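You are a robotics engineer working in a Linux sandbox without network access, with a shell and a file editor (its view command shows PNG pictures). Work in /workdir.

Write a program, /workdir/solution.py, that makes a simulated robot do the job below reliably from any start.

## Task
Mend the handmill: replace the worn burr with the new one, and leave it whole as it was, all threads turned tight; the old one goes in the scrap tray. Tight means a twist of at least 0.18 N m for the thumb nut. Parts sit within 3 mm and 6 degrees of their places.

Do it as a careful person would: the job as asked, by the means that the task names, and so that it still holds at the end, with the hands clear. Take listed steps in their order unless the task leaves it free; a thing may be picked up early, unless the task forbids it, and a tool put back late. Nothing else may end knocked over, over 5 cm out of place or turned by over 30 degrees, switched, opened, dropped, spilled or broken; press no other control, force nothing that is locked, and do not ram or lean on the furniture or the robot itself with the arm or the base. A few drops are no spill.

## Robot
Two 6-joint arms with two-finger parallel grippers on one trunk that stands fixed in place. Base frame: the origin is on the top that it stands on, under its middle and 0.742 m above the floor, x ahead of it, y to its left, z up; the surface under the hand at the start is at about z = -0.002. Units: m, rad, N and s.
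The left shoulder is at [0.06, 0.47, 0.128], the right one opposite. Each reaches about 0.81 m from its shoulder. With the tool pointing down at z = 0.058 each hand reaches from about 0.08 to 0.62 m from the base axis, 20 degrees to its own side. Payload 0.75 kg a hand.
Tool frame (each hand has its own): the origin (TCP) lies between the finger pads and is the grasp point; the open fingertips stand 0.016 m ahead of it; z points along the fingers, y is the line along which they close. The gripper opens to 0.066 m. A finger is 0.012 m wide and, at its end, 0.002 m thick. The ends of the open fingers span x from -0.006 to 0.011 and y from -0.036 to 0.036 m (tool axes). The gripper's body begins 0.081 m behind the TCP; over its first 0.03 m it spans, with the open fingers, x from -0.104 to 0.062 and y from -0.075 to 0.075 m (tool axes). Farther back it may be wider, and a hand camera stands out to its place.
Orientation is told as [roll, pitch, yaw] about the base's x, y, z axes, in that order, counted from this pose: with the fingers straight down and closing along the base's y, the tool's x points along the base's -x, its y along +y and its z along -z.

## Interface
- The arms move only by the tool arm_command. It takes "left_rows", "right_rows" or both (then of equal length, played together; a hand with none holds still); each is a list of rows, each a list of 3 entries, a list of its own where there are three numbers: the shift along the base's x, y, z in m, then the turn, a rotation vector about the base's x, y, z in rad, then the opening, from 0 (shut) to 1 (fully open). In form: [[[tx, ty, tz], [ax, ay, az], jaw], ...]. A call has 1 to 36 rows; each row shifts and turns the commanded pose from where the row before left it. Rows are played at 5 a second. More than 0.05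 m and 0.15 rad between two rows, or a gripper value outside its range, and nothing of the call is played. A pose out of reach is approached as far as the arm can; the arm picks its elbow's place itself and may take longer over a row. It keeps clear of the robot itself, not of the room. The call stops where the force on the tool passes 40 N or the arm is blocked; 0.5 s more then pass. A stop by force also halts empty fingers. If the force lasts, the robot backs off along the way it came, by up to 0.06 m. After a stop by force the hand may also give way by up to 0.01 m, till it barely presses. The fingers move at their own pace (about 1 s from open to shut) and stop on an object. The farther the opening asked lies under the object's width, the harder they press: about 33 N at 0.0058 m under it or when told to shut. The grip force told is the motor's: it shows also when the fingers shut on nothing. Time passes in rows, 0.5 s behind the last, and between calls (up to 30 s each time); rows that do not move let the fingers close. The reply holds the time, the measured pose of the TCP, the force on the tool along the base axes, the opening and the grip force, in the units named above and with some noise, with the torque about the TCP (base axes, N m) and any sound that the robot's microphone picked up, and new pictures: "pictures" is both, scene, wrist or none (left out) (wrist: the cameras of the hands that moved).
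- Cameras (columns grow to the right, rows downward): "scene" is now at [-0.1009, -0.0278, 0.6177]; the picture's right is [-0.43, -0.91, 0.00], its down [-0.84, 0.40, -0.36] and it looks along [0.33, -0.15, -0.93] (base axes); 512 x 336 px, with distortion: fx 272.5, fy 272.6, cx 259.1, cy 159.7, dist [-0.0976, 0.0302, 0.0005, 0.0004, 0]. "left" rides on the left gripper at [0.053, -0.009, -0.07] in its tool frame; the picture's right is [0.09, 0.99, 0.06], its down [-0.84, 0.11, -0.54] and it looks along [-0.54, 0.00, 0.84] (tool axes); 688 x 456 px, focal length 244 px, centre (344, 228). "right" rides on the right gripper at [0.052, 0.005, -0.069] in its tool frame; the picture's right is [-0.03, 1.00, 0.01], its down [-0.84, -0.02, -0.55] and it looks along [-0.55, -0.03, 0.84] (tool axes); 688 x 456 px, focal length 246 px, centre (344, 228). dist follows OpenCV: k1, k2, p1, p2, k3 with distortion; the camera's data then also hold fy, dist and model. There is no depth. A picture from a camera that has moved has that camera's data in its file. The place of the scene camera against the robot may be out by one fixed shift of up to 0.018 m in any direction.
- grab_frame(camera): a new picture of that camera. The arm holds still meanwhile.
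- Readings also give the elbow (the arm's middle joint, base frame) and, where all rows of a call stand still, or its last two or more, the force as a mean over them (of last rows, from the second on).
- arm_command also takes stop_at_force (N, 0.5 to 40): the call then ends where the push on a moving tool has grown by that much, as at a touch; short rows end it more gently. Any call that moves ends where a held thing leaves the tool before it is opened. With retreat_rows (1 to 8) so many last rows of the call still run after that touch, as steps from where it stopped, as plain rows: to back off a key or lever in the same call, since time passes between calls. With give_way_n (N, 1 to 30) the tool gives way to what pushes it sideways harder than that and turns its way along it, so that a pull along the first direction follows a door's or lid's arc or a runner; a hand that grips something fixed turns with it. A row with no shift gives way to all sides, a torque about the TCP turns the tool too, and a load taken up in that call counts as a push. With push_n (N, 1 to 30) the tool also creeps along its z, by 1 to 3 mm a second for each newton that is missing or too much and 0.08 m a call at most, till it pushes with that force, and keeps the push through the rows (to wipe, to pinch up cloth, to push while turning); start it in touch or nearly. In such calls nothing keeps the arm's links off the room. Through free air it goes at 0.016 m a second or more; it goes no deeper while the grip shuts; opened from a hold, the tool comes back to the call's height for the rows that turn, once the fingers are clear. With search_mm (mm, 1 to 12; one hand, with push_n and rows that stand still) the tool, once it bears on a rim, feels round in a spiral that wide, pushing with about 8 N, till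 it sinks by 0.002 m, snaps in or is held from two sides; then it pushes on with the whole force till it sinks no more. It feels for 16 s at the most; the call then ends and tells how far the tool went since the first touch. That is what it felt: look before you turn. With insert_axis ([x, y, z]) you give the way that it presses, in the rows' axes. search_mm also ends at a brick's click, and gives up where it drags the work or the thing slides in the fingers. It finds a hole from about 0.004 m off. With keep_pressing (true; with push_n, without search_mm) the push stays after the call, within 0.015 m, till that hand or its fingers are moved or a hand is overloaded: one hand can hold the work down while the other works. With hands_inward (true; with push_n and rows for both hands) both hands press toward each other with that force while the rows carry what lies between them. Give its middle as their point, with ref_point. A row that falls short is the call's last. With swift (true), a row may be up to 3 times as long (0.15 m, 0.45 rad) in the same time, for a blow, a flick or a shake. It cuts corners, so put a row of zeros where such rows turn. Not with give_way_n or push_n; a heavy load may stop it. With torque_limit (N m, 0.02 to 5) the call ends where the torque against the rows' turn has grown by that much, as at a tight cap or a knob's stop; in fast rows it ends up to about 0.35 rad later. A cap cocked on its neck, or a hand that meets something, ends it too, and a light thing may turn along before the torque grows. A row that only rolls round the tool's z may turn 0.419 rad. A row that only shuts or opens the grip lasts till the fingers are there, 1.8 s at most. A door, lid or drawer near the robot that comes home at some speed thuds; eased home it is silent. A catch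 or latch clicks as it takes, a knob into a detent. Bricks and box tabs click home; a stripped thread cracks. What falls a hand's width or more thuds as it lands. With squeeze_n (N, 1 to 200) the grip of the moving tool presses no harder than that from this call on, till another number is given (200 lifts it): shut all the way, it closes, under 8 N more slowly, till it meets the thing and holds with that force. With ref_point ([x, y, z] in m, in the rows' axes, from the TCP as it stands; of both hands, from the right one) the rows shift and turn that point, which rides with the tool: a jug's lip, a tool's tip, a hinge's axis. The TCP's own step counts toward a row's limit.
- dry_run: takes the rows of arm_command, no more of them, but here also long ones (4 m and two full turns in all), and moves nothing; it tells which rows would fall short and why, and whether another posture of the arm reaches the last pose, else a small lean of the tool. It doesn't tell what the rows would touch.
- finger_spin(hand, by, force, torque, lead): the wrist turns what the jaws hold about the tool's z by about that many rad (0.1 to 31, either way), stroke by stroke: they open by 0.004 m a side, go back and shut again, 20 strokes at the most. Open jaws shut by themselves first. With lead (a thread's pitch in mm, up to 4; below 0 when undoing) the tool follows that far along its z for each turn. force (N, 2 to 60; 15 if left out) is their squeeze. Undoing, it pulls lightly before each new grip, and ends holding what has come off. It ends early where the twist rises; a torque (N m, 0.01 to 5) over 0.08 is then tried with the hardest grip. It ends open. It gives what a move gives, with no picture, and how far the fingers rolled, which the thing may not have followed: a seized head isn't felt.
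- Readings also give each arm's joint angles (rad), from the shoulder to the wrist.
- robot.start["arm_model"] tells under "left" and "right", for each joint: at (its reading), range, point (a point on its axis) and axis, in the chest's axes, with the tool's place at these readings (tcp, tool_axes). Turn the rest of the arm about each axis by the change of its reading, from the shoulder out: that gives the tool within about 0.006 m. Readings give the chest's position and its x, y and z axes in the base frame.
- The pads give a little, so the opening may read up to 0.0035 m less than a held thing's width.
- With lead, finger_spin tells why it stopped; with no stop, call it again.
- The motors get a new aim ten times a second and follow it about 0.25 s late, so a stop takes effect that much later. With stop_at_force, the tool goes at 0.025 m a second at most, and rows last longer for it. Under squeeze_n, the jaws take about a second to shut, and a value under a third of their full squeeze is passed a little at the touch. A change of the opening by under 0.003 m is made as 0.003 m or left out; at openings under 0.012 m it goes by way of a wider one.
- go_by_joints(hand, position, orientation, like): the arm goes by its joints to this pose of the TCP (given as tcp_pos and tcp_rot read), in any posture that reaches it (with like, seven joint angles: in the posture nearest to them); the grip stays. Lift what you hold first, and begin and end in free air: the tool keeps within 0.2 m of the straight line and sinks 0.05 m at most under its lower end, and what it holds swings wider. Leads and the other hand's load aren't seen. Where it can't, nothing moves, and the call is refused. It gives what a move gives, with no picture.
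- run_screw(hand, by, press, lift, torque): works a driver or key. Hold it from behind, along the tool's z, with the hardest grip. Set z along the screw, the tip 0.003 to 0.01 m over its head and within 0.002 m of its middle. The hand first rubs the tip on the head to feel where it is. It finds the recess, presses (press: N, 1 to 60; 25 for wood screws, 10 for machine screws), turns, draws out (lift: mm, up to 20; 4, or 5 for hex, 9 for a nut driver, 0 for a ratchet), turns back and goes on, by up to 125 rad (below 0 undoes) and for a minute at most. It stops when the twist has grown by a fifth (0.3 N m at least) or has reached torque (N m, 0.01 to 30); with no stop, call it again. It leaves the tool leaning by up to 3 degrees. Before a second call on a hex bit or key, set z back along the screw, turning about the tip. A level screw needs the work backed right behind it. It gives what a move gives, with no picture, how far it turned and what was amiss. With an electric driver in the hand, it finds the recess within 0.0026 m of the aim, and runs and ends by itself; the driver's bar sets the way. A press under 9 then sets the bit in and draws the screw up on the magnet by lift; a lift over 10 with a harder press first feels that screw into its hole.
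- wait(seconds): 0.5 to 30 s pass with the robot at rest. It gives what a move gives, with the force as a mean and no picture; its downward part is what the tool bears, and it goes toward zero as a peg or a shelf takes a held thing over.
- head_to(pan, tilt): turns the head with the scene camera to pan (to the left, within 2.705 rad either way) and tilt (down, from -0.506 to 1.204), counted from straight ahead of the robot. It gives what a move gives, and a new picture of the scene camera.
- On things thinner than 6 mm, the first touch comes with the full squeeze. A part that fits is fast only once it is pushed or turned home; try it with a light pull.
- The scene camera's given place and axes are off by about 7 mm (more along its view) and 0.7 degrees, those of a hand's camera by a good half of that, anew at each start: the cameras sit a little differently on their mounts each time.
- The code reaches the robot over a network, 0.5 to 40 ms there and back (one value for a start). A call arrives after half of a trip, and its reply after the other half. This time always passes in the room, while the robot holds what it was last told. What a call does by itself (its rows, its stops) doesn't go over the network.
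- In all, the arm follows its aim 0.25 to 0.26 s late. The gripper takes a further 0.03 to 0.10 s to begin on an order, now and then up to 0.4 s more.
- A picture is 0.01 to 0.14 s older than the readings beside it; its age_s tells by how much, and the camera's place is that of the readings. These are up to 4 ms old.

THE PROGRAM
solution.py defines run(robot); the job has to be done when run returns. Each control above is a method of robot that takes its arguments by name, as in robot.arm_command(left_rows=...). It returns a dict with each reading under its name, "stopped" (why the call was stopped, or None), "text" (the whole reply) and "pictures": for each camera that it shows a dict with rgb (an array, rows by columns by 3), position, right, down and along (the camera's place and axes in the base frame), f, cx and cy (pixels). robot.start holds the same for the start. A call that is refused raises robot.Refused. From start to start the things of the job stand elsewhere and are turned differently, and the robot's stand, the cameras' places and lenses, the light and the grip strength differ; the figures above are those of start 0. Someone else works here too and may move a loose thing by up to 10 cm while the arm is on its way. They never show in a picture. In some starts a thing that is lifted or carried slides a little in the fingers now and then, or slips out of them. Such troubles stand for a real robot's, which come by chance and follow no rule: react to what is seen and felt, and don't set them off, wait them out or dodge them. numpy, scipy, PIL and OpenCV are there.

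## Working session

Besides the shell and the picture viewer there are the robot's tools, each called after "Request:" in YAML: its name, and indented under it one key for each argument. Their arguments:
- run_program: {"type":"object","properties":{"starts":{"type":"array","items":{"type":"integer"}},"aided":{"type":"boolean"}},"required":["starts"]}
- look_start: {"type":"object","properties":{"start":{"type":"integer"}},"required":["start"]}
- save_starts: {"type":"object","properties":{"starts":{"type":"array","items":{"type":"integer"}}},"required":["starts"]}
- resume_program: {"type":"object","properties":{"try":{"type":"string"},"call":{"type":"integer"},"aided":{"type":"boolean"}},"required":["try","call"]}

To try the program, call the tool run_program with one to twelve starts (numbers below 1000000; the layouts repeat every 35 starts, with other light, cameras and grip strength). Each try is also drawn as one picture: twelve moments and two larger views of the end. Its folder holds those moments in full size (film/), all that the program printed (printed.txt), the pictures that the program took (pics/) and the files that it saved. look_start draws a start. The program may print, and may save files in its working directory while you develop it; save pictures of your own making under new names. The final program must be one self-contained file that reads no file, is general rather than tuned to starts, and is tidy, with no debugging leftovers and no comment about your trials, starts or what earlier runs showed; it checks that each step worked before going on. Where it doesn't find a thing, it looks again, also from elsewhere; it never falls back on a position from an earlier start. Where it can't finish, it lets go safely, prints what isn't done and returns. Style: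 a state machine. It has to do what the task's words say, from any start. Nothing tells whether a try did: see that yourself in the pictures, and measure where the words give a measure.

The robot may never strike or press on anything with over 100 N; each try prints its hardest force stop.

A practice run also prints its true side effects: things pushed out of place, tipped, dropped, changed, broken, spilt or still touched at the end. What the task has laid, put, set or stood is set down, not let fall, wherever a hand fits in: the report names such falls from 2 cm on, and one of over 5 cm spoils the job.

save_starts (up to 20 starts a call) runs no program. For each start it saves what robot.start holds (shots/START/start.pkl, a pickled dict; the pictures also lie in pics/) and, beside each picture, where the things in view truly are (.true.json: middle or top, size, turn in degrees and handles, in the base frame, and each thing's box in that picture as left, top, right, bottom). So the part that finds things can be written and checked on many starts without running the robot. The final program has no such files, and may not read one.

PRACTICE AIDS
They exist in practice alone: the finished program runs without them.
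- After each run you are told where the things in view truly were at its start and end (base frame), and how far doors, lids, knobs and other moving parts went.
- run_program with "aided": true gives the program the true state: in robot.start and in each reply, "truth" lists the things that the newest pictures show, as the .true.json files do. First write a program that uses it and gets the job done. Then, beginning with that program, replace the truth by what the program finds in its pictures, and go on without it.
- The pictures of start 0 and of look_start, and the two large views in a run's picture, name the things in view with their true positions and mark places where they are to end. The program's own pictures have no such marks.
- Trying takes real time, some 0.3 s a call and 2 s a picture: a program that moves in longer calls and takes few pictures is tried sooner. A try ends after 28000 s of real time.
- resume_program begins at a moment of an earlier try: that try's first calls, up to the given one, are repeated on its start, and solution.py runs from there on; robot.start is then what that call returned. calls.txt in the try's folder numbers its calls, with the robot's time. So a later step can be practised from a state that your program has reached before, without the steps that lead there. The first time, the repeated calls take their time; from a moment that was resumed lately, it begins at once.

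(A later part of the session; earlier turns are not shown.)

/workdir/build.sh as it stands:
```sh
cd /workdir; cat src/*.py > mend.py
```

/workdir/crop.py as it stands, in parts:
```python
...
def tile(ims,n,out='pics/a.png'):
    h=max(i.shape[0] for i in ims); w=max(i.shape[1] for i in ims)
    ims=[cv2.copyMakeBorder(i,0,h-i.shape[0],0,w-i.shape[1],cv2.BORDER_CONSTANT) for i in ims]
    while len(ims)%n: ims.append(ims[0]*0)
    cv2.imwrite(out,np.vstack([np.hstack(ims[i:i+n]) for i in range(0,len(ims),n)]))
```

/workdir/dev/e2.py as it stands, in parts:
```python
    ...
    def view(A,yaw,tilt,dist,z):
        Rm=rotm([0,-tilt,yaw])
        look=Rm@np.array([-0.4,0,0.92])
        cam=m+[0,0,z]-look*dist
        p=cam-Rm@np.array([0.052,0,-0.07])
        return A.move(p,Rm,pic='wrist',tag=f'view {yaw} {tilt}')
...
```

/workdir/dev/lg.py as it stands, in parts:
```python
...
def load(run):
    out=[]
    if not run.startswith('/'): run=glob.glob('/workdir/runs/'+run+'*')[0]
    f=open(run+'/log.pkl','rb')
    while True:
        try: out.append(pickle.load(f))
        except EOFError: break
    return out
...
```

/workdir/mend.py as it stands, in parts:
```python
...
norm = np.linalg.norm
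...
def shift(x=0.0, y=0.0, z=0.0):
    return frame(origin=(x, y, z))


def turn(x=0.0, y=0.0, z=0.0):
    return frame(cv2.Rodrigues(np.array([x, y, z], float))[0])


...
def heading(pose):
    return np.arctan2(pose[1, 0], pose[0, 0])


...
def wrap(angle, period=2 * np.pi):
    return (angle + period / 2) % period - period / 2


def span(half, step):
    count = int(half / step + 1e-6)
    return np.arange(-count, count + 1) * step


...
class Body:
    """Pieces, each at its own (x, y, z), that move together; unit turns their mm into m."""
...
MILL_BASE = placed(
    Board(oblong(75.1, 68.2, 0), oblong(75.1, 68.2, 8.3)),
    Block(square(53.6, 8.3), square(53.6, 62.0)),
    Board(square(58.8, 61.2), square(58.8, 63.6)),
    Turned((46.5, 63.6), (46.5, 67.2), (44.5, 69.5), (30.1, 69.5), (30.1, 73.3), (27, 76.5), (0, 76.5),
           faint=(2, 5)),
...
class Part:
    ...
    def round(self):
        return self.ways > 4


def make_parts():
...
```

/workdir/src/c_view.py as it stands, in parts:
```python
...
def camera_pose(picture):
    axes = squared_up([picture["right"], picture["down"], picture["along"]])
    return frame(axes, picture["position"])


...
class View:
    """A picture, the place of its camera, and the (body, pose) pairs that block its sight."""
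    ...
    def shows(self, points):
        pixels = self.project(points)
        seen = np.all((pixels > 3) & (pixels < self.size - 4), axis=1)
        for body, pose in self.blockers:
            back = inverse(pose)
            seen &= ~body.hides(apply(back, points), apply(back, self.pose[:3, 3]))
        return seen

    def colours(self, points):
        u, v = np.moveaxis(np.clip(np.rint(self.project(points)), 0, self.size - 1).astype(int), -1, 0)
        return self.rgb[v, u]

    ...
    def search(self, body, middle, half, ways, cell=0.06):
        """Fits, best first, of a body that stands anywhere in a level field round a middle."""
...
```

```bash
cd /workdir && cat >> src/c_view.py <<'E'
class TableMap:
    """The top of the table as a view shows it, cell by cell."""

    CELL = 0.004

    def __init__(self, view, level):
        x, y = np.meshgrid(np.arange(-0.08, 0.56, self.CELL), span(0.52, self.CELL), indexing="ij")
        self.points = np.dstack([x, y, 0 * x + level])
        self.seen = view.shows(self.points.reshape(-1, 3)).reshape(x.shape)
        red, green, blue = np.moveaxis(np.log(cv2.medianBlur(view.colours(self.points), 3) + 8), -1, 0)
        self.redness = red - green
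        self.tint = np.dstack([red - green, 0.5 * (blue - green), 0.15 * (red + green)])

    def ring(self, inner, outer):
        radius = np.hypot(*np.meshgrid(*[span(outer, self.CELL)] * 2))
        kernel = (radius >= inner) & (radius <= outer)
        return kernel / kernel.sum()

    def bare(self):
        """The cells of the largest stretch that has the table's own, even colour."""
        middle = self.seen & (abs(self.points[..., 0] - 0.17) < 0.17) & (abs(self.points[..., 1]) < 0.33)
        alike = norm(self.tint - np.median(self.tint[middle], axis=0), axis=2) < 0.2
        even = norm(cv2.morphologyEx(self.tint, cv2.MORPH_GRADIENT, np.ones((3, 3))), axis=2) < 0.075
        plain = cv2.morphologyEx(np.uint8(self.seen & alike & even), cv2.MORPH_OPEN, np.ones((3, 3)))
        _, labels, stats, _ = cv2.connectedComponentsWithStats(plain)
        counts = np.bincount(labels[middle & (plain > 0)], minlength=len(stats))
        return counts[labels] > 0.1 * counts.max()

    def tray(self):
        """The pose of the red tray, x along its longer side, or None."""
        def mean(kernel):
            share = cv2.filter2D(np.float32(self.seen), -1, kernel, borderType=cv2.BORDER_CONSTANT)
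            return cv2.filter2D(self.redness * self.seen, -1, kernel, borderType=cv2.BORDER_CONSTANT) / (share + 0.01), share

        (inside, share), (around, _) = mean(self.ring(0, 0.042)), mean(self.ring(0.08, 0.1))
        contrast = np.where(share > 0.6, inside - np.maximum(around, np.median(self.redness[self.seen])), 0)
        peak = np.unravel_index(contrast.argmax(), contrast.shape)
        red = self.seen & (self.redness > inside[peak] - 0.5 * contrast[peak])
        red &= norm(self.points - self.points[peak], axis=2) < 0.095
        red = cv2.morphologyEx(np.uint8(red), cv2.MORPH_OPEN, np.ones((4, 4))) > 0
        if contrast[peak] < 0.12 or not red.any():
            return None
        (x, y), (length, width), angle = cv2.minAreaRect(np.float32(self.points[red][:, :2]))
        self.dbg = contrast[peak], length, width
        if not 0.07 < min(length, width) <= max(length, width) < 0.16:
            return None
        return shift(x, y) @ turn(z=np.radians(angle + 90 * (width > length)))


E
sh build.sh
cat > dev/t_map.py <<'E'
import sys,pickle,time,os; sys.path.insert(0,'/workdir/dev'); sys.path.insert(0,'/workdir')
from mend import *; from dims import D; from crop import tile
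np.set_printoptions(precision=2,suppress=True,linewidth=170)
P=make_parts(); mill=Body(MILL_BASE+[(p,at+[0,0,x.seat]) for x in P[:5] for p,at in x.pieces]); ims=[]
M=pickle.load(open('/tmp/m.pkl','rb')) if os.path.exists('/tmp/m.pkl') else {}
for s in range(35):
    st=pickle.load(open(f'/workdir/shots/{s}/start.pkl','rb')); p=st['pictures']['scene']; v=View(p,camera_pose(p))
    if s not in M: M[s]=v.search(mill,np.array([.17,0.03,0]),(.07,.13),1)[0].pose
    v.blockers=[(mill,M[s])]; t=time.time(); m=TableMap(v,M[s][2,3]+.01); T=m.tray(); b=m.bare(); tr=D[s].get('scrap tray')
    off=M[s][:2,3]-D[s]['brass hopper']['centre'][:2]
    print(s,None if T is None or not tr else ((T[:2,3]-off-tr['centre'][:2])*1e3,np.round(np.degrees(wrap(heading(T)-np.radians(tr['yaw']),np.pi)))),np.array(getattr(m,'dbg',0)),round(time.time()-t,1))
    im=v.colours(m.points)[...,::-1].astype(np.uint8).copy(); im[b]=im[b]*.5+[100,60,0]; ims.append(im[::-1,::-1].copy())
pickle.dump(M,open('/tmp/m.pkl','wb')); tile(ims,6)
E
export OMP_NUM_THREADS=1 OPENBLAS_NUM_THREADS=1; python3 dev/t_map.py
```

```text
0 None [0.5  0.06 0.08] 0.1
1 (array([ 6.79, -1.18]), np.float64(-5.0)) [0.34 0.12 0.1 ] 0.1
2 (array([  3.51, -10.91]), np.float64(1.0)) [0.48 0.1  0.12] 0.1
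3 (array([  0.88, -11.9 ]), np.float64(0.0)) [0.44 0.13 0.1 ] 0.1
4 (array([7.56, 4.16]), np.float64(1.0)) [0.54 0.12 0.11] 0.1
5 (array([ 8.73, -1.81]), np.float64(-1.0)) [0.5  0.12 0.1 ] 0.1
6 (array([2.55, 3.31]), np.float64(1.0)) [0.58 0.1  0.12] 0.1
7 (array([ 1.27, -3.26]), np.float64(1.0)) [0.45 0.1  0.13] 0.1
8 (array([6.14, 7.18]), np.float64(1.0)) [0.57 0.1  0.12] 0.1
9 (array([10.62, -3.55]), np.float64(2.0)) [0.37 0.1  0.12] 0.1
10 (array([4.43, 4.2 ]), np.float64(-1.0)) [0.45 0.12 0.1 ] 0.1
11 (array([8.28, 1.92]), np.float64(1.0)) [0.38 0.12 0.11] 0.1
12 (array([5.32, 7.37]), np.float64(-2.0)) [0.43 0.1  0.12] 0.1
13 (array([-2.32, -6.36]), np.float64(0.0)) [0.36 0.1  0.12] 0.1
14 (array([-0.74,  6.95]), np.float64(-1.0)) [0.44 0.09 0.12] 0.1
15 (array([5.35, 6.73]), np.float64(0.0)) [0.41 0.12 0.1 ] 0.1
16 (array([ 0.66, -5.44]), np.float64(-1.0)) [0.47 0.1  0.12] 0.1
17 (array([ 1.33, -5.82]), np.float64(-1.0)) [0.51 0.12 0.1 ] 0.1
18 (array([3.71, 3.8 ]), np.float64(0.0)) [0.48 0.1  0.12] 0.1
19 (array([-1.12, -8.67]), np.float64(-1.0)) [0.38 0.12 0.1 ] 0.1
20 (array([7.01, 5.35]), np.float64(-0.0)) [0.39 0.1  0.12] 0.1
21 (array([ 4.69, -0.11]), np.float64(1.0)) [0.53 0.12 0.11] 0.1
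22 (array([4.02, 5.22]), np.float64(1.0)) [0.5  0.12 0.11] 0.1
23 (array([ 6.83, -3.15]), np.float64(-0.0)) [0.53 0.1  0.12] 0.1
24 (array([14.72, 21.98]), np.float64(1.0)) [0.48 0.11 0.09] 0.1
25 (array([  7.83, -11.07]), np.float64(-0.0)) [0.53 0.13 0.1 ] 0.1
26 (array([ 9.98, -8.7 ]), np.float64(1.0)) [0.53 0.13 0.11] 0.1
27 (array([ 3.46, 11.45]), np.float64(-0.0)) [0.54 0.09 0.12] 0.1
28 (array([ 2.47, 16.49]), np.float64(3.0)) [0.43 0.09 0.12] 0.1
29 (array([0.47, 8.33]), np.float64(-0.0)) [0.47 0.09 0.12] 0.1
30 (array([3.79, 0.37]), np.float64(-1.0)) [0.53 0.1  0.13] 0.1
31 (array([  7.12, -17.57]), np.float64(0.0)) [0.38 0.1  0.13] 0.1
32 None [0.37 0.1  0.12] 0.1
33 (array([10.58,  1.44]), np.float64(-1.0)) [0.45 0.1  0.13] 0.1
34 (array([ 2.97, 21.71]), np.float64(-0.0)) [0.52 0.11 0.1 ] 0.1
```

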